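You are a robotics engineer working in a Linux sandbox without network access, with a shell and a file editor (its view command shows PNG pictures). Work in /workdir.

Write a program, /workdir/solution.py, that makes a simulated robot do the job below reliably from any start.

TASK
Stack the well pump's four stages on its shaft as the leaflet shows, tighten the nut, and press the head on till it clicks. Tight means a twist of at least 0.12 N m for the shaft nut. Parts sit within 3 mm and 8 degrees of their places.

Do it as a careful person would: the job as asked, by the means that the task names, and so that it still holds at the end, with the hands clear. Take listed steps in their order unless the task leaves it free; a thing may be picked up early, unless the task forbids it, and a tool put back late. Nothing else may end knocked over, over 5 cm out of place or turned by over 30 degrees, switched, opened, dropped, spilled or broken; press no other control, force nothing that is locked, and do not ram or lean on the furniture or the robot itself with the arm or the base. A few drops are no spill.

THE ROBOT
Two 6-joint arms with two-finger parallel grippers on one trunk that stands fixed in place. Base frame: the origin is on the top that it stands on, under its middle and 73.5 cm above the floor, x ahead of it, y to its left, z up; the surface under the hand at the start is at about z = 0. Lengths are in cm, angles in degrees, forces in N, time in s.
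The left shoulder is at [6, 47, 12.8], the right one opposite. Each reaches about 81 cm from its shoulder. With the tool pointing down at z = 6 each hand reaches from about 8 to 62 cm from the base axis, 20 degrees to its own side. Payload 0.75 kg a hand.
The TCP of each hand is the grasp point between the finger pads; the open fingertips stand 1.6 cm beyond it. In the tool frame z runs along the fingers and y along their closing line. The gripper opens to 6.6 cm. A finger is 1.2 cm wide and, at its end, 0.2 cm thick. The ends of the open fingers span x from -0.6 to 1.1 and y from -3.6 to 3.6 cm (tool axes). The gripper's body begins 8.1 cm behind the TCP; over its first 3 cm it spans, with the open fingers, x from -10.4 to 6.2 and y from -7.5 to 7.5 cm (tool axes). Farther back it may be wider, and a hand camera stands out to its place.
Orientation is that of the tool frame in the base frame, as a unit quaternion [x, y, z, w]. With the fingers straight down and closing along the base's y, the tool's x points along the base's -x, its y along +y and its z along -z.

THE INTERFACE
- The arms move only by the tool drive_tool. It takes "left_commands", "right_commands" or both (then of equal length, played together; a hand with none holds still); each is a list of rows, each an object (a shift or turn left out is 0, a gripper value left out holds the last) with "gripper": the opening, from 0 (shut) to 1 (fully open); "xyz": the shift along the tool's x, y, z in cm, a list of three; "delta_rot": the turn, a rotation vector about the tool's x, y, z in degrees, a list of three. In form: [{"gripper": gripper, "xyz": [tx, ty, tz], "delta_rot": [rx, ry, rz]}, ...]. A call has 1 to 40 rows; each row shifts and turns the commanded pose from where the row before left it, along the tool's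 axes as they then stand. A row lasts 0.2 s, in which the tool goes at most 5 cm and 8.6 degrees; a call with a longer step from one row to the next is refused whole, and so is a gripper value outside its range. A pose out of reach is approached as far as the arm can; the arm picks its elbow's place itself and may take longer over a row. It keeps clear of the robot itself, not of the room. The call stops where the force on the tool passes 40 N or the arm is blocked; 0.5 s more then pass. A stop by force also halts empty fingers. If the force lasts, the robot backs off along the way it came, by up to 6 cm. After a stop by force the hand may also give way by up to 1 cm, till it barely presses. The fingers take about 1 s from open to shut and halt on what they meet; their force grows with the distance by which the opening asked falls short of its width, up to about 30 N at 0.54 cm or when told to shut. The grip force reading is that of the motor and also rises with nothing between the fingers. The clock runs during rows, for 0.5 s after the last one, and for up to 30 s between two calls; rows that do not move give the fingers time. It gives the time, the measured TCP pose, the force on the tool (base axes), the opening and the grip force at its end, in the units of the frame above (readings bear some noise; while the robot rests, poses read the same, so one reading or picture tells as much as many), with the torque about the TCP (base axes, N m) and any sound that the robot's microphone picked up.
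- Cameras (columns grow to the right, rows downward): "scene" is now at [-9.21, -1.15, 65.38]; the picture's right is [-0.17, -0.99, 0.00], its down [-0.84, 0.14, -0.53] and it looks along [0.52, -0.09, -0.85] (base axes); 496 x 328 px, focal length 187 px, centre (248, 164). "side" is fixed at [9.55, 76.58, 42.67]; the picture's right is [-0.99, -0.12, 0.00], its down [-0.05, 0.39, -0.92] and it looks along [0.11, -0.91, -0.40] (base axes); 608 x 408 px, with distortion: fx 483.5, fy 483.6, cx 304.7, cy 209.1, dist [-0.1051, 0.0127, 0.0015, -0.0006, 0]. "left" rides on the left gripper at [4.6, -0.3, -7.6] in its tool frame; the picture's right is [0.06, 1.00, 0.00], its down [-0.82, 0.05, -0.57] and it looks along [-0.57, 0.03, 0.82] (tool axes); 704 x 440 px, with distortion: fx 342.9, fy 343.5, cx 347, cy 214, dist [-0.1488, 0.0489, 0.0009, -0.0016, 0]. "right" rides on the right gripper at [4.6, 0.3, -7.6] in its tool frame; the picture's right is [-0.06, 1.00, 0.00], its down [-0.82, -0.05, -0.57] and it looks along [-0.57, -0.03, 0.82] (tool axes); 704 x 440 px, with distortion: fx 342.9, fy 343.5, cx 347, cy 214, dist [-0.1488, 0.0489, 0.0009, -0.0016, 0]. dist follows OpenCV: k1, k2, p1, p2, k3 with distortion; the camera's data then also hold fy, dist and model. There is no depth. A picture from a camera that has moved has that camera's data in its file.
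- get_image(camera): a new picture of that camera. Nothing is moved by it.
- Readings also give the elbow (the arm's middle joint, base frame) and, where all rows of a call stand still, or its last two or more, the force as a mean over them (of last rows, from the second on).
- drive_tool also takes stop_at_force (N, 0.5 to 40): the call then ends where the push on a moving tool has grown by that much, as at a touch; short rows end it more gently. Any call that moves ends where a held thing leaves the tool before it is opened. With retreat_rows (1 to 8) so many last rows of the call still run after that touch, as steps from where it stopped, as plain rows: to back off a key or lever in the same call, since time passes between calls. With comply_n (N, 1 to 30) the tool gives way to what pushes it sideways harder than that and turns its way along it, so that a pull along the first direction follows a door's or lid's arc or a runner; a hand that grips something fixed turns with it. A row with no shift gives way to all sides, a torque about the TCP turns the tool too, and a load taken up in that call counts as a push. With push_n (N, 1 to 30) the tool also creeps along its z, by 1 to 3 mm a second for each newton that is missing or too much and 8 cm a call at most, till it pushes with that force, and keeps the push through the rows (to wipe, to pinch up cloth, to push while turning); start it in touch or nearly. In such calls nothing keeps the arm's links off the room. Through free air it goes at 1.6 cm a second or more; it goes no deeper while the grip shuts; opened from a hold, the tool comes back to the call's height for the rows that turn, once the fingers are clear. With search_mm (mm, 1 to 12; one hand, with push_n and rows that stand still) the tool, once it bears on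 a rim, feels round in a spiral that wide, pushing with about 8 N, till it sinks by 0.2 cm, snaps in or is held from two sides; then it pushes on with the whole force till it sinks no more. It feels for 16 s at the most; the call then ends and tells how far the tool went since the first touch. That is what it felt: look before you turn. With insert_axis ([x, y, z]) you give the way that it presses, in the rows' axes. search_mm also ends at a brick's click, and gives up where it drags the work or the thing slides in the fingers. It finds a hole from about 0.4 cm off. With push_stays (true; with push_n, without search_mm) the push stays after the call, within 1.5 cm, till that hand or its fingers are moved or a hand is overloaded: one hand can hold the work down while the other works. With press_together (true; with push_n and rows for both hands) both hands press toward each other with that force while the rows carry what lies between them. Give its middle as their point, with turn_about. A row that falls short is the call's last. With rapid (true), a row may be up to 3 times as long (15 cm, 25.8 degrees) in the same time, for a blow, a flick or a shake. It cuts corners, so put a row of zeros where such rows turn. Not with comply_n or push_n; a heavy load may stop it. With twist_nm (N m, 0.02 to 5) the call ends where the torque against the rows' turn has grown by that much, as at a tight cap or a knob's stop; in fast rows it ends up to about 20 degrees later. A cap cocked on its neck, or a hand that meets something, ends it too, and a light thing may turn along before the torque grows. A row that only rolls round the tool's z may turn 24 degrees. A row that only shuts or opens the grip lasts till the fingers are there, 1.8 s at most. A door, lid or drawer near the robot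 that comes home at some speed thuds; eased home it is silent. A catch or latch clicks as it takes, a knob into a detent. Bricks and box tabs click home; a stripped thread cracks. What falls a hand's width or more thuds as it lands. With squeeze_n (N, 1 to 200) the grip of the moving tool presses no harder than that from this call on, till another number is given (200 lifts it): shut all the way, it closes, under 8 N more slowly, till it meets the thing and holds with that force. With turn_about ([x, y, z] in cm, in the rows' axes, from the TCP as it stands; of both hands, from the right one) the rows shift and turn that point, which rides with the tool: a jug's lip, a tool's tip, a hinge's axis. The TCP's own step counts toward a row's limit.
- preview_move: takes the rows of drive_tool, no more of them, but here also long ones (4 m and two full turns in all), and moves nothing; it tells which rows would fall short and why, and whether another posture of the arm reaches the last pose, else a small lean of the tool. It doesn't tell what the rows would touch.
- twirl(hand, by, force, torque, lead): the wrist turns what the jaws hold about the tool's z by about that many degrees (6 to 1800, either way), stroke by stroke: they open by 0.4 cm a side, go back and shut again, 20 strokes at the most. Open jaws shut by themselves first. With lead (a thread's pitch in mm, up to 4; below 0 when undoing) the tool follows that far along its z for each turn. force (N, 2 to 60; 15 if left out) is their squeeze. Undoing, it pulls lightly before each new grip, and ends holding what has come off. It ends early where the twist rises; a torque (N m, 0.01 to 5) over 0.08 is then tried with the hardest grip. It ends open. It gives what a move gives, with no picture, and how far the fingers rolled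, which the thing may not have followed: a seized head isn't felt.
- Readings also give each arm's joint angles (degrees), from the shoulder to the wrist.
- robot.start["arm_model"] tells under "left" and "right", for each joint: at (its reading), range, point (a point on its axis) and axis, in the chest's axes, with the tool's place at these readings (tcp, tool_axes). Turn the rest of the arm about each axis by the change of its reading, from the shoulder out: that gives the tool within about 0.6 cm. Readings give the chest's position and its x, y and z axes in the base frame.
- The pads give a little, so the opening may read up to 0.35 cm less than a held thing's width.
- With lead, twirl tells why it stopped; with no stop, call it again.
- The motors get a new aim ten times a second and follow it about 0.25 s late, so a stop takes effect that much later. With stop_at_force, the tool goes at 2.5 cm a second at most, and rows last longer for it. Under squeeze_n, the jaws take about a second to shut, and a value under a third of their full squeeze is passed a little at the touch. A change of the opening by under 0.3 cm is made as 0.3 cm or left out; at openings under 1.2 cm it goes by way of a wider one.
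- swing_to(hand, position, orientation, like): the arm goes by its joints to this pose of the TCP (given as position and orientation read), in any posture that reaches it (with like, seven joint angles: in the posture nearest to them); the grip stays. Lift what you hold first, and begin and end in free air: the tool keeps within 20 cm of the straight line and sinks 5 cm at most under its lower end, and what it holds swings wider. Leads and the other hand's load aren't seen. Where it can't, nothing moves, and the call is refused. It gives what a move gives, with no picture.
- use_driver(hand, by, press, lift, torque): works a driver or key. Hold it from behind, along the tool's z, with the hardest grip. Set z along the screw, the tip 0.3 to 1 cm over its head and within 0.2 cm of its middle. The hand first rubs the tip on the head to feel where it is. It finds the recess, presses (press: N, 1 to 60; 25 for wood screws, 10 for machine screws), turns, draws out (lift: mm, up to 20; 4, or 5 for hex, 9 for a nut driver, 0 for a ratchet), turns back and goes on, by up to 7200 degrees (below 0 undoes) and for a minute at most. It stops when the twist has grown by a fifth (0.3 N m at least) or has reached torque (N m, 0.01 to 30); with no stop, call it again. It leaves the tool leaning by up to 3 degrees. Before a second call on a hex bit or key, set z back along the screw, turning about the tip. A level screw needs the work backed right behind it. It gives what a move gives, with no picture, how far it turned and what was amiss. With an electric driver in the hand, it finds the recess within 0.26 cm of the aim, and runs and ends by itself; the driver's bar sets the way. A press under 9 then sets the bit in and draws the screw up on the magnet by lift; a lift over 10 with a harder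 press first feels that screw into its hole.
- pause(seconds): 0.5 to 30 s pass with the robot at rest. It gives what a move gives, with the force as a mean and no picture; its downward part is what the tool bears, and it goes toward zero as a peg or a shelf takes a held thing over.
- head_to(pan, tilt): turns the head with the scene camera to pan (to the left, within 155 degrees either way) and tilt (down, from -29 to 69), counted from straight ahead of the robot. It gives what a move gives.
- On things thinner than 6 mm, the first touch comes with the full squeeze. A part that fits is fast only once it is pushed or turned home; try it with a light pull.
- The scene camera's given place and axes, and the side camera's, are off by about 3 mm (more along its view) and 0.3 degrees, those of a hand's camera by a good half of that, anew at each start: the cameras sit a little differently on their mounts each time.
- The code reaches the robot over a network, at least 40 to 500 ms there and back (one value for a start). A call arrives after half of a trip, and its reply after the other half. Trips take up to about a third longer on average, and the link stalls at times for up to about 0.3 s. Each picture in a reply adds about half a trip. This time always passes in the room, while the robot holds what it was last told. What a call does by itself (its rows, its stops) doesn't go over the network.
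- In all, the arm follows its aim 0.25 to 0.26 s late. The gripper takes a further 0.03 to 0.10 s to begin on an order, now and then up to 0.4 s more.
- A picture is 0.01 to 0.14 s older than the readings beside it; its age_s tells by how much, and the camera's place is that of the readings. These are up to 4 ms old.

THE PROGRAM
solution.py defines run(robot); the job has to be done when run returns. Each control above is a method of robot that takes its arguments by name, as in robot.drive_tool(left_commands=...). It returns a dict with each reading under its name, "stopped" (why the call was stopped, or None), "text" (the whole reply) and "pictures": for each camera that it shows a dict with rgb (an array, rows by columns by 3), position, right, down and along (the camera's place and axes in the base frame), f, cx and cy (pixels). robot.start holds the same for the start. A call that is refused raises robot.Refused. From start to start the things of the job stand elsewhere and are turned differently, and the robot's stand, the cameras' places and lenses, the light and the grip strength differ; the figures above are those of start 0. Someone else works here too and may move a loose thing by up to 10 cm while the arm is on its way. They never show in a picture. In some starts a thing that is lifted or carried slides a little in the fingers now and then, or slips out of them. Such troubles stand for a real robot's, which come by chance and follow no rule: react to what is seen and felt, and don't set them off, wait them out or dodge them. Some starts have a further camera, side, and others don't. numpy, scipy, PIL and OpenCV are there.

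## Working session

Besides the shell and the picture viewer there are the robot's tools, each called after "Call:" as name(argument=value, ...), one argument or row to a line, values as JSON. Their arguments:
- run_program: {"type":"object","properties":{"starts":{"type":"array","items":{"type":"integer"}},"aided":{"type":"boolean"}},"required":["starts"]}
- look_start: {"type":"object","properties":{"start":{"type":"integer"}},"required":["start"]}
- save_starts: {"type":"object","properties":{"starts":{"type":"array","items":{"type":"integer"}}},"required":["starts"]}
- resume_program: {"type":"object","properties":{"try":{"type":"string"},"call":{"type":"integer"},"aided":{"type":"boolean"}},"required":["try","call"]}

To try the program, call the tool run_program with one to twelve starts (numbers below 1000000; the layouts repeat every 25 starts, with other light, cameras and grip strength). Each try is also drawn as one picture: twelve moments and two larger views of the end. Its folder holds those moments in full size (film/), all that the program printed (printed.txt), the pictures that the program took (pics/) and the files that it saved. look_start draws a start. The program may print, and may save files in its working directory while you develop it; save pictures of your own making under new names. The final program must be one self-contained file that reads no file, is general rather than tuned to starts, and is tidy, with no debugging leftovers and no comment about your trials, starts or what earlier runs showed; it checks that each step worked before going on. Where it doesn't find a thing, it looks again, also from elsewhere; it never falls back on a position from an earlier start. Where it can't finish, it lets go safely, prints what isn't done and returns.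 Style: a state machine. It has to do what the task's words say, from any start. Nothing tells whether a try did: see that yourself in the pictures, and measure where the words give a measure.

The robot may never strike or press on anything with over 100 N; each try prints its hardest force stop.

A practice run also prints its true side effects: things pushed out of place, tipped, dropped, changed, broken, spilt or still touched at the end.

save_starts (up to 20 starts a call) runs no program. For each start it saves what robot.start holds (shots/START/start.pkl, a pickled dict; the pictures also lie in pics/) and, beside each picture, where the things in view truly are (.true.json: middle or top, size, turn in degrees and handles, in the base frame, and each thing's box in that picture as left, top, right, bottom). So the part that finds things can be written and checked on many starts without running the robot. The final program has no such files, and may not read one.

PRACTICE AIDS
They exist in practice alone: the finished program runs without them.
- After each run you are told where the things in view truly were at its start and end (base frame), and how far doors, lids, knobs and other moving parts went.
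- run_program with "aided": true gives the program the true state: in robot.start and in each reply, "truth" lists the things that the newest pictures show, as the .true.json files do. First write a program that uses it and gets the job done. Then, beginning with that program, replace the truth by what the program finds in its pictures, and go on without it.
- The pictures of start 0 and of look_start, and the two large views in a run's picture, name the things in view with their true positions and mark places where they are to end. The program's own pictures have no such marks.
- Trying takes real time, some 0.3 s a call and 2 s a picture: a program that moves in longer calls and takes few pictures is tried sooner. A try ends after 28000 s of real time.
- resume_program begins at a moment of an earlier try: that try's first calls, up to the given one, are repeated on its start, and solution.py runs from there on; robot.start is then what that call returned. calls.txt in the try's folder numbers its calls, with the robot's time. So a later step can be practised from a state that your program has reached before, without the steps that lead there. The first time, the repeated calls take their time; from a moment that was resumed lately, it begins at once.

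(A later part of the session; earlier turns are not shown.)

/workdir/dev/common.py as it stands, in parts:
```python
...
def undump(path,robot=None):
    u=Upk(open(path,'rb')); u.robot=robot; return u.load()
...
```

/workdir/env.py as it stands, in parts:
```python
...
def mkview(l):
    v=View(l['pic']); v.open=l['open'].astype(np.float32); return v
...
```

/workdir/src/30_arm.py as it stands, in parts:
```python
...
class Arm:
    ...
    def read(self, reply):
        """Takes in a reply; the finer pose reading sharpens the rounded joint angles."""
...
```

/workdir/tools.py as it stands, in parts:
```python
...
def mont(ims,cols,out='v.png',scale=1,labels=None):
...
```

```bash
cd /workdir; cat src/60_room.py src/80_job.py
```

```text
# ---------------------------------------------------------------- room to move

# What stands on the table, in the pump's frame: x, y, half length, half width, rounding, height.
FIXTURES = ([(0, 0, *TRAY, 0, TRAY_TOP), (0, 0, *PLATE, 0, BOLT_TOP), (-3, 31.5, 1.3, 0.4, 0, 2.0)]
            + [(0, y, 4.5, 0, 0.5, 4.8) for y in (-43.1, 43.1)]
            + [(8.8, y, 0, 0, 0.5, 1.9) for y in (12, 17, 22, 27)])
LEAFLET_FOOT, LEAFLET_HALF_WIDTH, LEAFLET_LEAN = 19.0, 22.0, 30 * DEG
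FAR = 5.0                       # things farther off than this are of no concern
# The gripper's body in the tool frame: rail, two cameras and neck.
HAND_BOXES = [((-3.3, -7.5, -11.3), (3.0, 7.5, -7.9)), ((3.0, -0.9, -9.5), (6.2, 0.9, -7.3)),
              ((-11.5, -2.6, -14.8), (-5.7, 2.6, -10.0)), ((-5.7, -3.0, -22.0), (2.5, 3.0, -11.3))]
# Sections of a finger: z, x from and to, y from and to, margin to keep.
FINGER_SECTIONS = np.array([[1.6, -0.14, 0.76, 0, 0.27, 0.0], [-2.0, -1.45, 1.6, 0.36, 1.75, 0.2],
                            [-5.5, -2.8, 2.8, 0.7, 2.9, 0.4], [-7.9, -2.8, 2.8, 0.9, 3.2, 0.5]])


@lru_cache(maxsize=None)
def hand_cloud(opening):
    """Points on the hand in the tool frame, each with the margin that it is to keep."""
    points = []
    for low, high in HAND_BOXES:
        grid = np.stack(np.meshgrid(*[np.linspace(a, b, int((b - a) / 1.3) + 2) for a, b in zip(low, high)]), -1)
        skin = grid[np.any(np.isclose(grid, low) | np.isclose(grid, high), -1)]
        points += [(*p, 0.7) for p in skin]
    for z in 1.6 - 9.5 * np.linspace(0, 1, 13) ** 1.5:
        _, x0, x1, y0, y1, margin = [np.interp(-z, -FINGER_SECTIONS[:, 0], c) for c in FINGER_SECTIONS.T]
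        points += [(x, side * (y + opening / 2), z, margin)
                   for x in np.linspace(x0, x1, 3) for y in (y0, y1) for side in (-1, 1)]
    return np.array(points)


class Room:
    """What the arms have to keep clear of: the fixtures, the pump, the robot and the loose parts."""

    def __init__(self, pump, arms, parts):
        posts = FIXTURES + [(0, 0, 0, 0, BARREL, pump.shoulder + 0.4), (0, 0, 0, 0, 0.58, SHAFT_TOP)]
        round_ones = [(np.zeros(3), 6.5, 70)] + [(arm.shoulder, r, h) for arm in arms for r, h in ((11, 8), (8, 19))]
        for part in parts:
            cloud = part.pose(part.kind.cloud())
            round_ones.append((part.middle, np.hypot(*(cloud - part.middle)[:, :2].T).max(), cloud[:, 2].max()))
        posts += [(*pump.pose.inverse(p)[:2], 0, 0, radius, height) for p, radius, height in round_ones]
        self.posts, self.frame = np.array(posts), pump.pose.inverse

    def gaps(self, points):
        """Distance of each point from the nearest thing; negative inside it."""
        p, posts = self.frame(points), self.posts
        posts = posts[np.all(np.abs(posts[:, :2] - p[:, :2].mean(0))
                             < posts[:, 2:4] + posts[:, 4:5] + np.ptp(p[:, :2], axis=0) + FAR, 1)
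                      & (posts[:, 5] > p[:, 2].min() - FAR)]
        beyond = np.abs(p[:, None, :2] - posts[:, :2]) - posts[:, 2:4]
        side = np.hypot(*np.maximum(beyond, 0).T).T + np.minimum(beyond.max(2), 0) - posts[:, 4]
        above = p[:, 2:] - posts[:, 5]
        gaps = np.hypot(np.maximum(side, 0), np.maximum(above, 0)) + np.minimum(np.maximum(side, above), 0)
        leaflet = np.maximum((LEAFLET_FOOT - p[:, 0]) * np.cos(LEAFLET_LEAN) + p[:, 2] * np.sin(LEAFLET_LEAN),
                             np.abs(p[:, 1]) - LEAFLET_HALF_WIDTH)
        return np.minimum(np.minimum(gaps.min(1, initial=FAR), leaflet), p[:, 2])

    def clearances(self, arm, q, opening, load=None):
        """Room left round the fingertips with their load, and round the rest of the arm."""
        cloud, tool = hand_cloud(round(opening, 1)), arm.tool_at(q)
        gaps, tips = self.gaps(tool(cloud[:, :3])) - cloud[:, 3], cloud[:, 2] > -1
        elbow, wrist, _ = arm.chain(q)
        body = min(gaps[~tips].min(), self.gaps(np.linspace(wrist, elbow, 12)[:7]).min() - 3.0)
        if load is not None:
            return min(gaps[tips].min(), self.gaps(tool(load)).min()), body
        return gaps[tips].min(), body

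    def route(self, arm, goal, opening, load=None):
        """Joint waypoints from where the arm is to `goal` that keep clear of everything."""
        def clearance(q):
            return min(self.clearances(arm, q, opening, load))

        def shortfall(path):
            """By how much a way passes things closer than is comfortable."""
            worst = 0.0
            for a, b in zip(path, path[1:]):
                for q in np.linspace(a, b, int(travel_time(a, b) / (2.2 * DEG)) + 2)[1:]:
                    here, gap = arm.tool_at(q).p, clearance(q)
                    wanted = min([1.8] + [room - 0.15 + 0.2 * dist(here, end) for end, room in ends])
                    worst = max(worst, wanted - gap if gap > min(wanted, 0.2) - 0.2 else np.inf)
                    if worst >= best[0]:
                        return worst
            return worst

        def travel_time(a, b):
            return np.abs((a - b) * vec(1, 1, 1, 0.5, 0.5, 0.3)).max()
        start = arm.joints
        ends = [(arm.tool_at(q).p, clearance(q)) for q in (start, goal)]
        paths = [[start] + [arm.raised(q, h) for q, h in ((start, first), (goal, second)) if h > arm.tool_at(q).p[2] + 1]
                 + [goal] for first in (0, 11, 17, 24, 28) for second in (0, 11, 17, 24, 28)]
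        best = np.inf, None
        for path in sorted(paths, key=lambda path: sum(map(travel_time, path, path[1:]))):
            lack = shortfall(path)
            if lack < best[0]:
                best = lack, path[1:]
            if lack < 0.1:
                break
        if best[1] is None:
            raise Trouble(f"no clear way for the {arm.side} arm")
        return best[1]


# ---------------------------------------------------------------- grasps

LOOK_BACK = 5.0                 # how far the hand stands back from a grasp to look at the part
HOVER = SHAFT_TOP + 2.5         # height of a part's foot while it is lined up with the shaft


@dataclass
class Grasp:
    arm: Arm
    held: Pose                  # the part in the tool frame
    upended: bool               # a lying part is taken with its foot as its top
    spin: float                 # how the part is turned on the shaft
    opening: float

    def tool_on(self, part):
        return (part.pose * part.kind.upended if self.upended else part.pose) * self.held.inverse


def stood_back(tool, by=LOOK_BACK):
    return tool.shifted(-by * tool.axis)


def posture_cost(room, arm, poses, opening):
    """How awkward some tool poses are; infinite if one is out of reach or touches anything."""
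    postures = [arm.solve(pose, spare=0.5) for pose in poses]
    if any(q is None for q in postures):
        return np.inf
    cost = 0.0
    for q in postures:
        tips, body = room.clearances(arm, q, opening)
        if tips < -0.15 or body < 0:
            return np.inf
        stretch = dist(arm.chain(q)[1], arm.shoulder)
        cost = max(cost, 0.3 * q[3] ** 2 + 0.15 * q[5] ** 2 + (max(stretch - 54, 0) / 5) ** 2
                   + 8 * max(25 * DEG - q[4], 0) + 12 * max(0.3 - tips, 0) + 1.5 * max(1 - body, 0))
    return cost


def plan_grasp(room, pump, arms, part, seat, near=None):
    """The least awkward way to take a part and set it on the shaft; `near` favours a tool pose."""
    kind = part.kind
    opening = min(kind.width + 1.1, JAW)

    def tool_in_part(spin, tilt):
        axes = hand_axes(spin * DEG, tilt * DEG)
        return Pose((kind.height / 2 if part.lying else kind.grip) * UP - axes @ PAD, axes)

    @lru_cache(maxsize=None)
    def placing_cost(arm, heading, tilt):
        tools = [Pose(pump.at(z), pump.pose.R) * tool_in_part(heading, tilt) for z in (seat + 1.0, HOVER)]
        return posture_cost(room, arm, tools + [stood_back(tools[0], 4)], opening)

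    if part.lying:
        level = heading_of(part.pose.R[2, :2]) / DEG
        ways = [(upended, (-level if upended else level) + side, tilt) for upended in (False, True)
                for side in (0, 180) for tilt in (-65, -55, -45, 45, 55, 65)]
    else:
        ways = [(False, spin, tilt) for spin in range(0, 360, 60 if kind.gripped_by_flats else 15)
                for tilt in (-40, -20, 0, 10, 16, 22, 28, 32, 36, 40, 44, 48, 52)]
    options = []
    for upended, spin, tilt in ways:
        grasp = Grasp(None, tool_in_part(spin, tilt).inverse, upended, 0.0, opening)
        tool = grasp.tool_on(part)
        cost = ((tilt - 16) / 22) ** 2 if not part.lying else (abs(tilt) - 45) / 20
        if near:
            cost += 1.5 * np.linalg.norm(rot_vector(tool.R @ near.R.T))
        options += [(cost, arm, grasp, tool, spin, tilt) for arm in arms if arm.solve(tool) is not None]
    best = np.inf, None
    for cost, arm, grasp, tool, spin, tilt in sorted(options, key=lambda option: option[0]):
        if cost >= best[0]:
            break
        headings = range(spin % 60, 360, 60) if kind.keyed else range(0, 360, 15)
        placing, heading = min((placing_cost(arm, heading, tilt), heading) for heading in headings)
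        if cost + placing < best[0]:
            cost += placing + posture_cost(room, arm, [tool, stood_back(tool), tool.shifted(3 * UP)], opening)
            sight = np.linspace(stood_back(tool)(arm.camera_mount().p), part.middle + kind.height / 2 * UP, 20)
            cost += 4 * max(1 - room.gaps(sight[:-4]).min(), 0)
            if cost < best[0]:
                best = cost, replace(grasp, arm=arm, spin=(heading - spin) * DEG)
    return best


# ---------------------------------------------------------------- the job

# Looks at the pump that calibrate an arm: turn from the arm's bearing, tilt of the tool, its height,
# and how far the line of sight lies below and beside the fingers (degrees and cm).
CALIBRATION_LOOKS = [(0, 15, 25, 18, 0), (45, 10, 24, 12, 8), (-45, 10, 24, 12, -8),
                     (-30, 35, 23, 15, 10), (30, 35, 23, 15, -10), (0, 0, 23, 22, 0)]


class Job:
    """The state machine: each state is a method that returns the next one."""

    def __init__(self, robot):
        self.robot = robot
        self.arms = [Arm(robot, "right"), Arm(robot, "left")]
        self.pump = None
        self.loose = []             # parts known to lie about
        self.done = 0               # number of parts on the shaft
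        self.part = self.grasp = self.axis = None

    # -- helpers

    @property
    def kind(self):
        return STACK[self.done][0]

    @property
    def seat(self):
        return STACK[self.done][1]

    @property
    def arm(self):
        return self.grasp.arm

    @property
    def held(self):
        return self.arm.tool * self.grasp.held

    def room(self, without=None):
        return Room(self.pump, self.arms, [part for part in self.loose if part is not without])

    def go(self, arm, goal, jaws=None, load=None):
        """Takes an arm to a tool pose by a clear way."""
        q = arm.through([goal])[0]
        opening = max(arm.opening, jaws or 0)
        arm.follow(self.room().route(arm, q, opening, load), 1.0 if load is None else 0.7, jaws, still=2)
        arm.trim()

    @staticmethod
    def parking(arm):
        out = np.sign(arm.shoulder[1]) * 10 * DEG
        return Pose(arm.shoulder * vec(1, 1, 0) + rot_z(out) @ vec(24, 0, 25), hand_axes(out, 0))

    def make_way_for(self, arm):
        for other in self.arms:
            if other is not arm and dist(other.tool.p, self.parking(other).p) > 5:
                self.go(other, self.parking(other))

    def look_at(self, arm, target, turn, tilt, height, below, beside=0):
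        """A picture of a point from the nearest viewpoint to the given one that the arm can take."""
        for lean in range(tilt, 56, 5):
            axes = hand_axes(arm.bearing(target) + turn * DEG, lean * DEG)
            ray = axes @ vec(-np.sin(below * DEG), np.tan(beside * DEG), np.cos(below * DEG))
            mount = axes @ arm.camera_mount().p
            goal = Pose(target + ray * (height + mount[2] - target[2]) / ray[2] - mount, axes)
            if posture_cost(self.room(), arm, [goal], JAW) < np.inf:
                self.make_way_for(arm)
                self.go(arm, goal, JAW)
                return arm.look()
        return None

    def tool_for(self, foot, spin=0.0):
        """The tool pose that holds the part upright on the shaft's axis with its foot at a height."""
        return Pose(self.axis + foot * UP, self.pump.pose.R @ rot_z(self.grasp.spin + spin)) * self.grasp.held.inverse

    # -- states

    def clear_view(self):
        for arm in self.arms:
            arm.rest()
            arm.follow([arm.raised(arm.joints, 25)] + arm.through([self.parking(arm)]))
        return self.seek_pump

    def seek_pump(self):
        for pan, tilt in ((0, 55), (-12, 50), (12, 60)):
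            self.robot.head_to(pan=pan, tilt=tilt)
            self.pump = find_pump(View(self.robot.get_image(camera="scene")["pictures"]["scene"]))
            if self.pump:
                return self.calibrate
        raise Trouble("the pump was not found")

    def calibrate(self):
        for arm in self.arms:
            for look in 2 * CALIBRATION_LOOKS:
                if len(arm.sightings) == len(CALIBRATION_LOOKS):
                    break
                view = self.look_at(arm, self.pump.at(4), *look)
                if view and not arm.finger_fit:
                    arm.find_fingers(view)
                if view and arm.finger_fit:
                    self.pump.sight(arm, view, max(7 / (1 + 0.8 * len(arm.sightings)), 1) * DEG)
            if len(arm.sightings) < 4:
                raise Trouble(f"the {arm.side} arm could not be calibrated")
        return self.survey

    def choose(self):
        plans = [(*plan_grasp(self.room(part), self.pump, self.arms, part, self.seat), part)
                 for part in self.loose if part.kind is self.kind]
        cost, self.grasp, self.part = min(plans, key=lambda plan: plan[0], default=(np.inf, None, None))
        if self.grasp is None:
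            raise Trouble(f"no {self.kind.name} can be reached")
        self.make_way_for(self.arm)
        return self.inspect

    def inspect(self):
        for _ in range(3):
            self.go(self.arm, stood_back(self.grasp.tool_on(self.part)), JAW)
            self.part.locate(self.arm.look(), 1.2)
            if self.part.support < 0.4:
                raise Trouble(f"the {self.kind.name} is not where it was")
            cost, grasp = plan_grasp(self.room(self.part), self.pump, [self.arm], self.part, self.seat, self.arm.tool)
            if grasp is None:
                raise Trouble(f"the {self.kind.name} cannot be reached")
            self.grasp = grasp
            change = stood_back(grasp.tool_on(self.part)).offset_from(self.arm.tool)
            if np.linalg.norm(change[:3]) < 2 and np.linalg.norm(change[3:]) < 16 * DEG:
                break
        return self.pick

    def pick(self):
        arm, kind, grasp = self.arm, self.kind, self.grasp
        tool = grasp.tool_on(self.part)
        near = stood_back(tool, min(kind.height - kind.grip + 0.8, 2.2))
        arm.glide(near, jaws=grasp.opening, still=2)
        arm.trim()
        arm.settle(near, PAD, 0.12, 0.25, tries=3)
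        arm.glide(tool, pace=0.2)
        if arm.tool(PAD)[2] - tool(PAD)[2] > 0.55:
            raise Trouble(f"the fingers met something beside the {kind.name}")
        arm.trim()
        arm.settle(tool, PAD, 0.18, 0.18, tries=2)
        arm.set_jaws(0, still=1)
        if not kind.width - 0.55 < arm.opening < kind.width + 0.3:
            raise Trouble(f"the {kind.name} was missed")
        grasp.held = arm.tool.inverse * (self.part.pose * kind.upended if grasp.upended else self.part.pose)
        grasp.held.p[1] = 0
        self.loose.remove(self.part)
        arm.glide(arm.tool.shifted(3 * UP))
        arm.trim()
        return self.carry

    def carry(self):
        self.axis = self.pump.pose.p
        self.go(self.arm, self.tool_for(HOVER), load=self.grasp.held(self.kind.cloud()))
        return self.line_up

    def line_up(self):
        arm = self.arm
        view = arm.look()
        self.part.pose = self.held
        self.part.locate_held(view, arm.tool)
        if arm.opening < self.kind.width - 0.55 or self.part.support < 0.35:
            raise Trouble(f"the {self.kind.name} is not in the fingers")
        self.grasp.held = arm.tool.inverse * self.part.pose
        self.axis = self.pump.find_tip(view, lambda points: self.part.hides(points, view))
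        return self.lower

    def lower(self):
        arm, foot = self.arm, self.grasp.held.p
        arm.glide(self.tool_for(SHAFT_TOP + 1.0))
        arm.trim()
        arm.settle(self.tool_for(SHAFT_TOP + 0.5), foot, 0.06, 0.25)
        blocked = 0
        while True:
            height = self.held.p[2]
            goal = max(height - (0.8 if height > HEX_TOP - 0.8 else 2.0), self.seat - 0.8)
            arm.glide(self.tool_for(goal), pace=0.25)
            print('  lower', round(goal, 2), (self.held.p - self.axis).round(2))
            if self.held.p[2] - goal > 0.45:
                if self.held.p[2] < self.seat + 0.3:
                    return self.release
                blocked += 1
                if blocked > 3:
                    raise Trouble(f"the {self.kind.name} does not go down")
                self.wiggle()
            elif goal == self.seat - 0.8:
                return self.release

    def wiggle(self):
        height = self.held.p[2] - 0.6
        poses = []
        for a in np.linspace(0, 4 * np.pi, 17):
            spin = self.kind.keyed * a * np.sin(a) * 0.8 * DEG
            poses.append(self.tool_for(height, spin).shifted(0.03 * a * vec(np.cos(a), np.sin(a), 0)))
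        self.arm.glide(*poses, pace=0.12)
        print('  wiggle', (self.held.p - self.axis).round(2))

    def release(self):
        arm, kind = self.arm, self.kind
        arm.follow([arm.joints], still=0)
        arm.set_jaws(self.grasp.opening, still=1)
        arm.glide(stood_back(arm.tool), pace=0.5, still=2)
        arm.trim()
        return self.check

    def check(self):
        self.part.pose = Pose(self.pump.at(self.seat), self.pump.pose.R @ rot_z(self.grasp.spin))
        view = self.arm.look()
        self.part.refine(view, self.part.pose, Pose(self.part.pose.p), (0.05, 0.05, 0.4, 2 * DEG, 2 * DEG, 5 * DEG))
        print('  seated', (self.part.pose.p - self.pump.pose.p).round(2), round(self.part.support, 2))
        if self.kind.radius == BARREL:
            self.pump.shoulder = self.seat + self.kind.wall
        self.done += 1
        return self.choose if self.done < len(STACK) else None
```

```bash
cd /workdir; cat dev/common.py dev/a1.py env.py ed.py res.sh build.sh dry.py tr.py
```

```text
import pickle, time, io, traceback, os
np.set_printoptions(suppress=True, linewidth=200)
KINDS_T={'stage impeller':IMPELLER,'steel spacer':SPACER,'stage diffuser':DIFFUSER,'bronze bush':BUSH,'bearing spider':SPIDER,'shaft washer':WASHER,'shaft nut':NUT}
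class Proxy:
    def __init__(s,robot,n=0,start=None):
        s._r=robot; s.n=n; s.start=start or robot.start; s.Refused=robot.Refused; s.last=robot.start
    def __getattr__(s,name):
        f=getattr(s._r,name)
        def g(**k):
            s.n+=1
            r=f(**k); s.last=r
            t=r.get('text','')
            if r.get('stopped') or 'short' in t or r.get('sound') or 'sound' in t or 'hear' in t: print('   !call',s.n,name,r.get('stopped'),'|',t[:130].replace('\n',' '),'|',[l for l in t.split('\n') if 'sound' in l or 'hear' in l or 'short' in l][:3])
            return r
        return g
class Pk(pickle.Pickler):
    def persistent_id(s,o):
        if isinstance(o,Proxy) or type(o).__name__=='Fake': return 'robot'
        if isinstance(o,Kind): return 'g:'+o.name.upper()
        if isinstance(o,type) and globals().get(o.__name__) is o and o.__module__==Job.__module__: return 'g:'+o.__name__
class Upk(pickle.Unpickler):
    def persistent_load(s,i): return s.robot if i=='robot' else globals()[i[2:]]
def dump(o,path):
    with open(path,'wb') as f: Pk(f).dump(o)
def undump(path,robot=None):
    u=Upk(open(path,'rb')); u.robot=robot; return u.load()
LOG=[]; NOW={}
_look=Arm.look
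def look(self):
    v=_look(self); j=NOW.get('job')
    LOG.append(dict(state=NOW.get('state'),done=j.done,n=self.robot.n,side=self.side,joints=v.joints,opening=v.opening,errors=self.errors.copy(),open=v.open>0,
        pic=dict(rgb=v.rgb,f=v.focal[0],fy=v.focal[1],cx=v.centre[0],cy=v.centre[1],dist=v.lens,position=v.pose.p,right=v.pose.R[:,0],down=v.pose.R[:,1],along=v.pose.R[:,2]),
        tool=self.tool,pump=j.pump.pose,part=j.part and Part(j.part.kind,j.part.pose),held=j.grasp and j.grasp.held,truth=self.reply.get('truth')))
    return v
Arm.look=look
def true_parts(T):
    parts=[]
    for t in T:
        k=KINDS_T.get(t['name'],HEAD); c=np.array(t['centre']); tilt=t['tilt']
        R=rot_z(t['yaw']*DEG)
        if 60<tilt<120: R=rot_y(-np.pi/2)
        elif 3<tilt<60: R=rot_y(tilt*DEG*np.sign(c[0]-35))@R
        parts.append(Part(k,Pose(c-R[:,2]*k.height/2,R)))
    return parts
def near_truth(job,p):
    T=[t for t in job.robot.last.get('truth') or [] if KINDS_T.get(t['name'],HEAD) is job.part.kind]
    if not T: return ''
    t=min(T,key=lambda t:dist(t['centre'],p)); return f"truth {t['centre']} yaw {t['yaw']} tilt {t['tilt']}"
def report(job,name):
    if name in ('inspect','line_up','check') and job.part:
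        P=job.part; g=job.grasp
        print('  ',P.kind.name,g.arm.side,'mid',P.middle.round(2),'yaw %.0f tilt %.1f sup %.2f'%(heading_of(P.pose.R[:,0])/DEG,np.arccos(np.clip(P.pose.axis[2],-1,1))/DEG,P.support),near_truth(job,P.middle),
              'tooltilt %.0f'%(np.arctan2(-g.held.R[0,2],-g.held.R[2,2])/DEG), ('axis',(job.axis-job.pump.pose.p).round(2)) if name=='line_up' else '')
    if name=='pick': print('   open',job.arm.opening,'force',job.arm.reply[job.arm.side+'_finger_force'],'pad in part',job.grasp.held.inverse(PAD).round(2))
def dev_loop(job,state,stop=lambda job,name:False):
    NOW['job']=job; t0=time.time()
    try:
        while state:
            name=state.__name__; NOW['state']=name
            for a in job.arms: a.reply={k:v for k,v in a.reply.items() if k!='pictures'}
            dump((job,name,job.robot.n),'ck_%04d_%s_%d.pkl'%(job.robot.n,name,job.done))
            if stop(job,name): break
            print('[%d] t=%.0f real=%.0f %s %d'%(job.robot.n,job.robot.last.get('t',0),time.time()-t0,name,job.done))
            state=job.advance(state) if hasattr(job,'advance') else state(); report(job,name)
    except Exception: traceback.print_exc(); print(traceback.format_exc()[-600:])
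    dump(LOG,'log.pkl')
def resume(robot,path):
    px=Proxy(robot); job,name,n=undump(path,px); px.n=n; job.robot=px
    return job,getattr(job,name)
def run(robot):
    px=Proxy(robot); job=Job(px); T=robot.start['truth']
    y0=[t for t in T if t['name']=='shaft washer'][0]['centre'][1]-31.5
    def seek_pump():
        job.pump=Pump(Pose(vec(35.2,y0,0))); return job.calibrate
    def survey():
        job.loose=true_parts(T)
        if not any(p.kind is HEAD for p in job.loose): job.loose.append(Part(HEAD,Pose(vec(36.2,-24.6,1.2))))
        return job.choose
    job.seek_pump=seek_pump; Job.survey=staticmethod(survey)
    Job.seek_pump=staticmethod(seek_pump); del job.seek_pump
    dev_loop(job,job.clear_view,lambda j,n: j.done==3)
import sys,glob
exec(''.join(open(f).read() for f in sorted(glob.glob('/workdir/src/*.py'))))
exec(open('/workdir/dev/common.py').read())
from fake import Fake
from tools import *; from dbg import *
def mkview(l):
    v=View(l['pic']); v.open=l['open'].astype(np.float32); return v
def show(v,P,half=None,scale=3,extra=None):
    half=half or int(400/scale/1.0/ 1)
    im,box=crop(v,P.middle,half,scale)
    overlay(v,P.edges(v)[:,0],scale,box,im=im)
    if extra is not None: overlay(v,extra,scale,box,color=(0,255,0),im=im)
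    return im
def sub(f,*pairs):
    f='/workdir/'+f; s=open(f).read()
    for a,b in zip(pairs[::2],pairs[1::2]):
        assert a in s,(f,a)
        s=s.replace(a,b)
    open(f,'w').write(s)
def between(f,a,b,new):
    f='/workdir/'+f; s=open(f).read(); i=s.index(a); j=s.index(b,i) if b else len(s)
    open(f,'w').write(s[:i]+new+s[j:])
#!/bin/bash
# res.sh <ck path> <stop expr> [dev file]
cd /workdir; printf "CK='%s'\nSTOP=lambda j,n: %s\n" "/workdir/$1" "$2" > dev/_p.py; ./build.sh dev/common.py dev/_p.py ${3:-dev/r.py}
#!/bin/bash
cd /workdir; cat src/*.py "$@" > solution.py; python3 -c "import ast;ast.parse(open('solution.py').read())"; wc -l solution.py
"""kinematic dry run: arms follow exactly; vision stubbed"""
exec(open('/workdir/env.py').read())
from tr import truth
class Dry(Fake):
    def __init__(s,n):
        Fake.__init__(s,n); s.t=0; s.n=0; s.last=s.start
def dry_drive(self,aims,jaws=None,**o):
    last=self.chain(self.aim)[2]
    for a in aims:
        p=self.chain(a)[2]; d=p.offset_from(last); last=p
        assert np.linalg.norm(d[:3])<=5 and np.linalg.norm(d[3:])<=8.6*DEG,('long row',d)
    self.aim=aims[-1].copy(); self.joints=self.target.copy() if hasattr(self,'target') else self.aim
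    self.robot.t+=0.5+0.2*len(aims); self.robot.n+=1
    if jaws is not None: self.opening=max(np.ravel(jaws)[-1],self.robot.job.kind.width-0.2)
    return self.reply
Arm.drive=dry_drive
Arm.rest=lambda self:None
def dry_look(self):
    self.robot.pics+=1; v=type('V',(),{})(); v.pose=self.camera_at(self.joints); return v
Arm.look=dry_look
def ok(self,*a): self.support=1
Part.locate=Part.locate_held=Part.refine=ok
Pump.find_tip=lambda self,*a:self.pose.p
def sight(self,arm,*a): arm.sightings.append(0)
Pump.sight=sight
def ff(self,v): self.finger_fit=1
Arm.find_fingers=ff
import builtins
def layout(s):
    T=truth(s); y0=[t for t in T if t['name']=='shaft washer'][0]['centre'][1]-31.5
    return true_parts(T),y0
if __name__=='__main__':
  for s in map(int,sys.argv[1:]):
    parts,y0=layout(s); R=Dry(s); R.pics=0; job=Job(R); R.job=job; t0=time.time()
    job.pump=Pump(Pose(vec(35.2,y0,0)))
    Job.seek_pump=lambda self:self.calibrate
    def survey(self): self.loose=parts; return self.choose
    Job.survey=survey
    state=job.clear_view; out=[]; _p=builtins.print; print=lambda *a,**k:None
    while state and job.done<len(STACK):
        if state.__name__=='choose' and not any(p.kind is job.kind for p in job.loose): out.append(job.kind.name[:3]+':none'); job.done+=1; continue
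        try:
            name=state.__name__; state=state()
            if name=='pick': g=job.grasp; out.append(f"{job.kind.name[:3]}:{g.arm.side[0]}{np.arctan2(-g.held.R[0,2],-g.held.R[2,2])/DEG:.0f}")
        except Trouble as t:
            out.append(f'!!{name}:{t}{[p.middle.round(1) for p in job.loose if p.kind is job.kind]}'); job.done+=1; state=job.choose
    print=_p; print(s,y0,' '.join(out),'sim %.0f calls %d pics %d cpu %.0f'%(R.t,R.n,R.pics,time.time()-t0),flush=True)
import json,glob,sys
def truth(s):
    T={}
    for f in glob.glob(f'/workdir/shots/{s}/pics/*.true.json'):
        for t in json.load(open(f))['things']:
            T[(t['name'],tuple(t['centre']))]=t
    return sorted(T.values(),key=lambda t:t['name'])
if __name__=='__main__':
    for s in sys.argv[1:]:
        print(s)
        for t in truth(s): print({k:v for k,v in t.items() if k!='box'})
```

```bash
cd /workdir; ls runs; ls runs/017_start0 | tail -40; tail -30 runs/017_start0/calls.txt; tail -50 runs/017_start0/printed.txt; cat dev/r.py; cat tools.py dbg.py fake.py
```

```text
003_start0
004_start0
005_start1
005_start4
005_start6
006_start0
007_start0
008_start0
008_start1
008_start4
009_start0
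010_start0
011_start0
012_start0
013_start0
014_start0
015_start0
016_start0
017_start0
ck_0308_line_up_10.pkl
ck_0309_lower_10.pkl
ck_0315_release_10.pkl
ck_0318_check_10.pkl
ck_0319_choose_11.pkl
ck_0320_inspect_11.pkl
ck_0322_pick_11.pkl
ck_0328_carry_11.pkl
ck_0329_line_up_11.pkl
ck_0330_lower_11.pkl
ck_0342_release_11.pkl
ck_0345_check_11.pkl
ck_0346_choose_12.pkl
ck_0346_inspect_12.pkl
ck_0348_pick_12.pkl
ck_0353_carry_12.pkl
ck_0354_line_up_12.pkl
ck_0355_lower_12.pkl
ck_0365_release_12.pkl
ck_0368_check_12.pkl
ck_0369_choose_13.pkl
ck_0369_inspect_13.pkl
ck_0371_pick_13.pkl
ck_0375_carry_13.pkl
ck_0376_line_up_13.pkl
ck_0377_lower_13.pkl
ck_0388_release_13.pkl
ck_0391_check_13.pkl
ck_0392_choose_14.pkl
ck_0393_inspect_14.pkl
ck_0395_pick_14.pkl
ck_0402_carry_14.pkl
ck_0403_line_up_14.pkl
ck_0404_lower_14.pkl
film
film.png
log.pkl
pics
printed.txt
solution.py
384 652.7 s drive_tool
385 653.7 s drive_tool
386 654.7 s drive_tool
387 655.7 s drive_tool
388 656.7 s drive_tool
389 657.5 s drive_tool
390 658.7 s drive_tool
391 661.0 s drive_tool
392 661.1 s get_image
393 665.4 s drive_tool
394 669.0 s drive_tool
395 669.1 s get_image
396 671.8 s drive_tool
397 672.8 s drive_tool
398 673.8 s drive_tool
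399 674.8 s drive_tool
400 676.6 s drive_tool
401 677.8 s drive_tool
402 679.8 s drive_tool
403 685.0 s drive_tool
404 685.1 s get_image
405 687.0 s drive_tool
406 688.0 s drive_tool
407 689.8 s drive_tool
408 696.0 s drive_tool
409 697.1 s drive_tool
410 702.9 s drive_tool
411 704.7 s drive_tool
412 710.7 s drive_tool
413 712.5 s drive_tool
[369] t=0 real=830 inspect 13
   spider right mid [ 47.12 -21.04   2.45] yaw -8 tilt 0.5 sup 0.75 truth [47.1, -21.1, 2.5] yaw -9.0 tilt 0 tooltilt 16 
[371] t=0 real=837 pick 13
   open 5.89 force 29.5 pad in part [0.03 0.04 0.75]
[375] t=640 real=852 carry 13
[376] t=644 real=861 line_up 13
   spider right mid [35.08 -9.65 21.89] yaw 0 tilt 0.1 sup 0.67 truth [35.1, -9.7, 21.9] yaw -1.0 tilt 1 tooltilt 16 ('axis', array([0., 0., 0.]))
[377] t=0 real=863 lower 13
  lower 17.95 [ 0.04  0.03 17.96]
  lower 17.16 [ 0.04  0.04 17.24]
  lower 16.44 [-0.01  0.   16.54]
  lower 15.74 [ 0.02  0.02 16.08]
  lower 15.28 [-0.02  0.01 15.61]
  lower 14.81 [-0.    0.02 15.12]
  lower 14.0 [ 0.06  0.2  14.71]
[388] t=657 real=910 release 13
[391] t=661 real=936 check 13
  seated [ 0.03  0.13 14.73] 0.72
   spider right mid [35.22 -9.88 16.03] yaw -0 tilt 0.7 sup 0.72 truth [35.3, -9.9, 16.0] yaw -2.0 tilt 0 tooltilt 16 
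[392] t=0 real=938 choose 14
[393] t=665 real=944 inspect 14
   washer left mid [31.91 21.38  2.12] yaw -90 tilt 0.2 sup 0.70 truth [32.2, 21.5, 2.1] yaw -90.0 tilt 0 tooltilt 32 
[395] t=0 real=951 pick 14
   open 1.7 force 30.2 pad in part [-0.    0.21 -0.28]
[402] t=680 real=965 carry 14
[403] t=685 real=974 line_up 14
   washer left mid [35.49 -9.9  20.51] yaw -149 tilt 0.6 sup 0.76 truth [35.5, -10.1, 20.4] yaw -150.0 tilt 0 tooltilt 32 ('axis', array([0.06, 0.04, 0.  ]))
[404] t=0 real=975 lower 14
  lower 17.84 [ 0.04 -0.02 18.29]
  wiggle [-0.05  0.01 18.  ]
  lower 17.2 [-0.06  0.02 17.97]
  wiggle [-0.05  0.04 17.52]
  lower 16.72 [-0.05  0.01 17.47]
  wiggle [-0.05  0.03 17.46]
  lower 16.66 [-0.04 -0.02 17.46]
Traceback (most recent call last):
  File "solution.py", line 1250, in dev_loop
    state=job.advance(state) if hasattr(job,'advance') else state(); report(job,name)
                                                            ~~~~~^^
  File "solution.py", line 1152, in lower
    raise Trouble(f"the {self.kind.name} does not go down")
<run_path>.Trouble: the washer does not go down
Traceback (most recent call last):
  File "solution.py", line 1250, in dev_loop
    state=job.advance(state) if hasattr(job,'advance') else state(); report(job,name)
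                                                            ~~~~~^^
  File "solution.py", line 1152, in lower
    raise Trouble(f"the {self.kind.name} does not go down")
<run_path>.Trouble: the washer does not go down

def run(robot):
    job,state=resume(robot,CK)
    dev_loop(job,state,STOP)
import cv2,numpy as np,pickle
def mont(ims,cols,out='v.png',scale=1,labels=None):
    h=max(i.shape[0] for i in ims); w=max(i.shape[1] for i in ims)
    rows=(len(ims)+cols-1)//cols
    H,W=int(h*scale),int(w*scale)
    M=np.zeros((rows*H,cols*W,3),np.uint8)
    for k,i in enumerate(ims):
        if i.ndim==2: i=np.dstack([i]*3)
        i=np.clip(i,0,255).astype(np.uint8)
        j=cv2.resize(i,(int(i.shape[1]*scale),int(i.shape[0]*scale)),interpolation=cv2.INTER_CUBIC if scale>1 else cv2.INTER_AREA)
        if labels: cv2.putText(j,str(labels[k]),(3,14),0,0.5,(255,255,0),1)
        M[k//cols*H:k//cols*H+j.shape[0],k%cols*W:k%cols*W+j.shape[1]]=j
    cv2.imwrite('/workdir/'+out,M[...,::-1])
def load(p): return pickle.load(open(p,'rb'))
import cv2,numpy as np
def overlay(view,pts,scale=3,box=None,color=(255,0,0),im=None,pad=25):
    uv=view.project(pts) if pts.shape[-1]==3 else pts
    uv=uv.reshape(-1,2)
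    H,W=view.rgb.shape[:2]
    if box is None:
        lo=np.clip(uv.min(0)-pad,0,[W-10,H-10]).astype(int); hi=np.clip(uv.max(0)+pad,10,[W,H]).astype(int); box=(*lo,*hi)
    if im is None: im=cv2.resize(view.rgb[box[1]:box[3],box[0]:box[2]],None,fx=scale,fy=scale,interpolation=cv2.INTER_CUBIC)
    for p in (uv-box[:2]+.5)*scale-.5:
        if np.all(np.abs(p)<1e4): cv2.circle(im,(int(p[0]*16),int(p[1]*16)),16,color,-1,cv2.LINE_AA,4)
    return im
def crop(view,p,half,scale):
    c=view.project(np.array([p]))[0].round().astype(int)
    big=cv2.copyMakeBorder(view.rgb,400,400,400,400,0)
    c=np.clip(c,-400+half,[view.rgb.shape[1]+400-half,view.rgb.shape[0]+400-half])
    box=(c[0]-half,c[1]-half,c[0]+half,c[1]+half)
    return cv2.resize(big[box[1]+400:box[3]+400,box[0]+400:box[2]+400],None,fx=scale,fy=scale,interpolation=cv2.INTER_CUBIC),box
import pickle
class Fake:
    class Refused(Exception): pass
    def __init__(s,n=0): s.start=pickle.load(open(f'/workdir/shots/{n}/start.pkl','rb'))
```

View /workdir/start0/pics/000_scene.png

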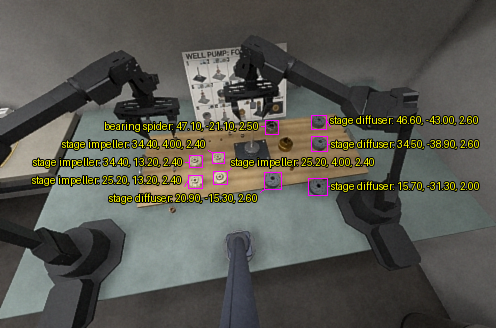

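View /workdir/start0/pics/000_side.png

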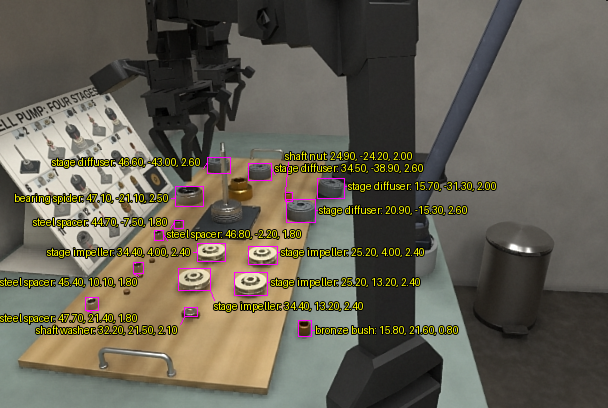

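```bash
cd /workdir; ls runs/017_start0/film runs/017_start0/pics | tail -30; cat > /tmp/a.py <<'E'
exec(open('/workdir/env.py').read())
L=undump('runs/017_start0/log.pkl')
ims=[]
for l in L[-4:]:
    v=mkview(l); print(l['state'],l['done'])
    ims.append(v.rgb)
mont(ims,2,scale=1)
E
python3 /tmp/a.py
```

```text
342_right.json
342_right.png
345_left.json
345_left.png
352_left.json
352_left.png
363_left.json
363_left.png
366_right.json
366_right.png
375_right.json
375_right.png
391_right.json
391_right.png
393_right.json
393_right.png
401_right.json
401_right.png
415_right.json
415_right.png
418_right.json
418_right.png
424_right.json
424_right.png
439_right.json
439_right.png
443_left.json
443_left.png
452_left.json
452_left.png
line_up 13
check 13
inspect 14
line_up 14
```

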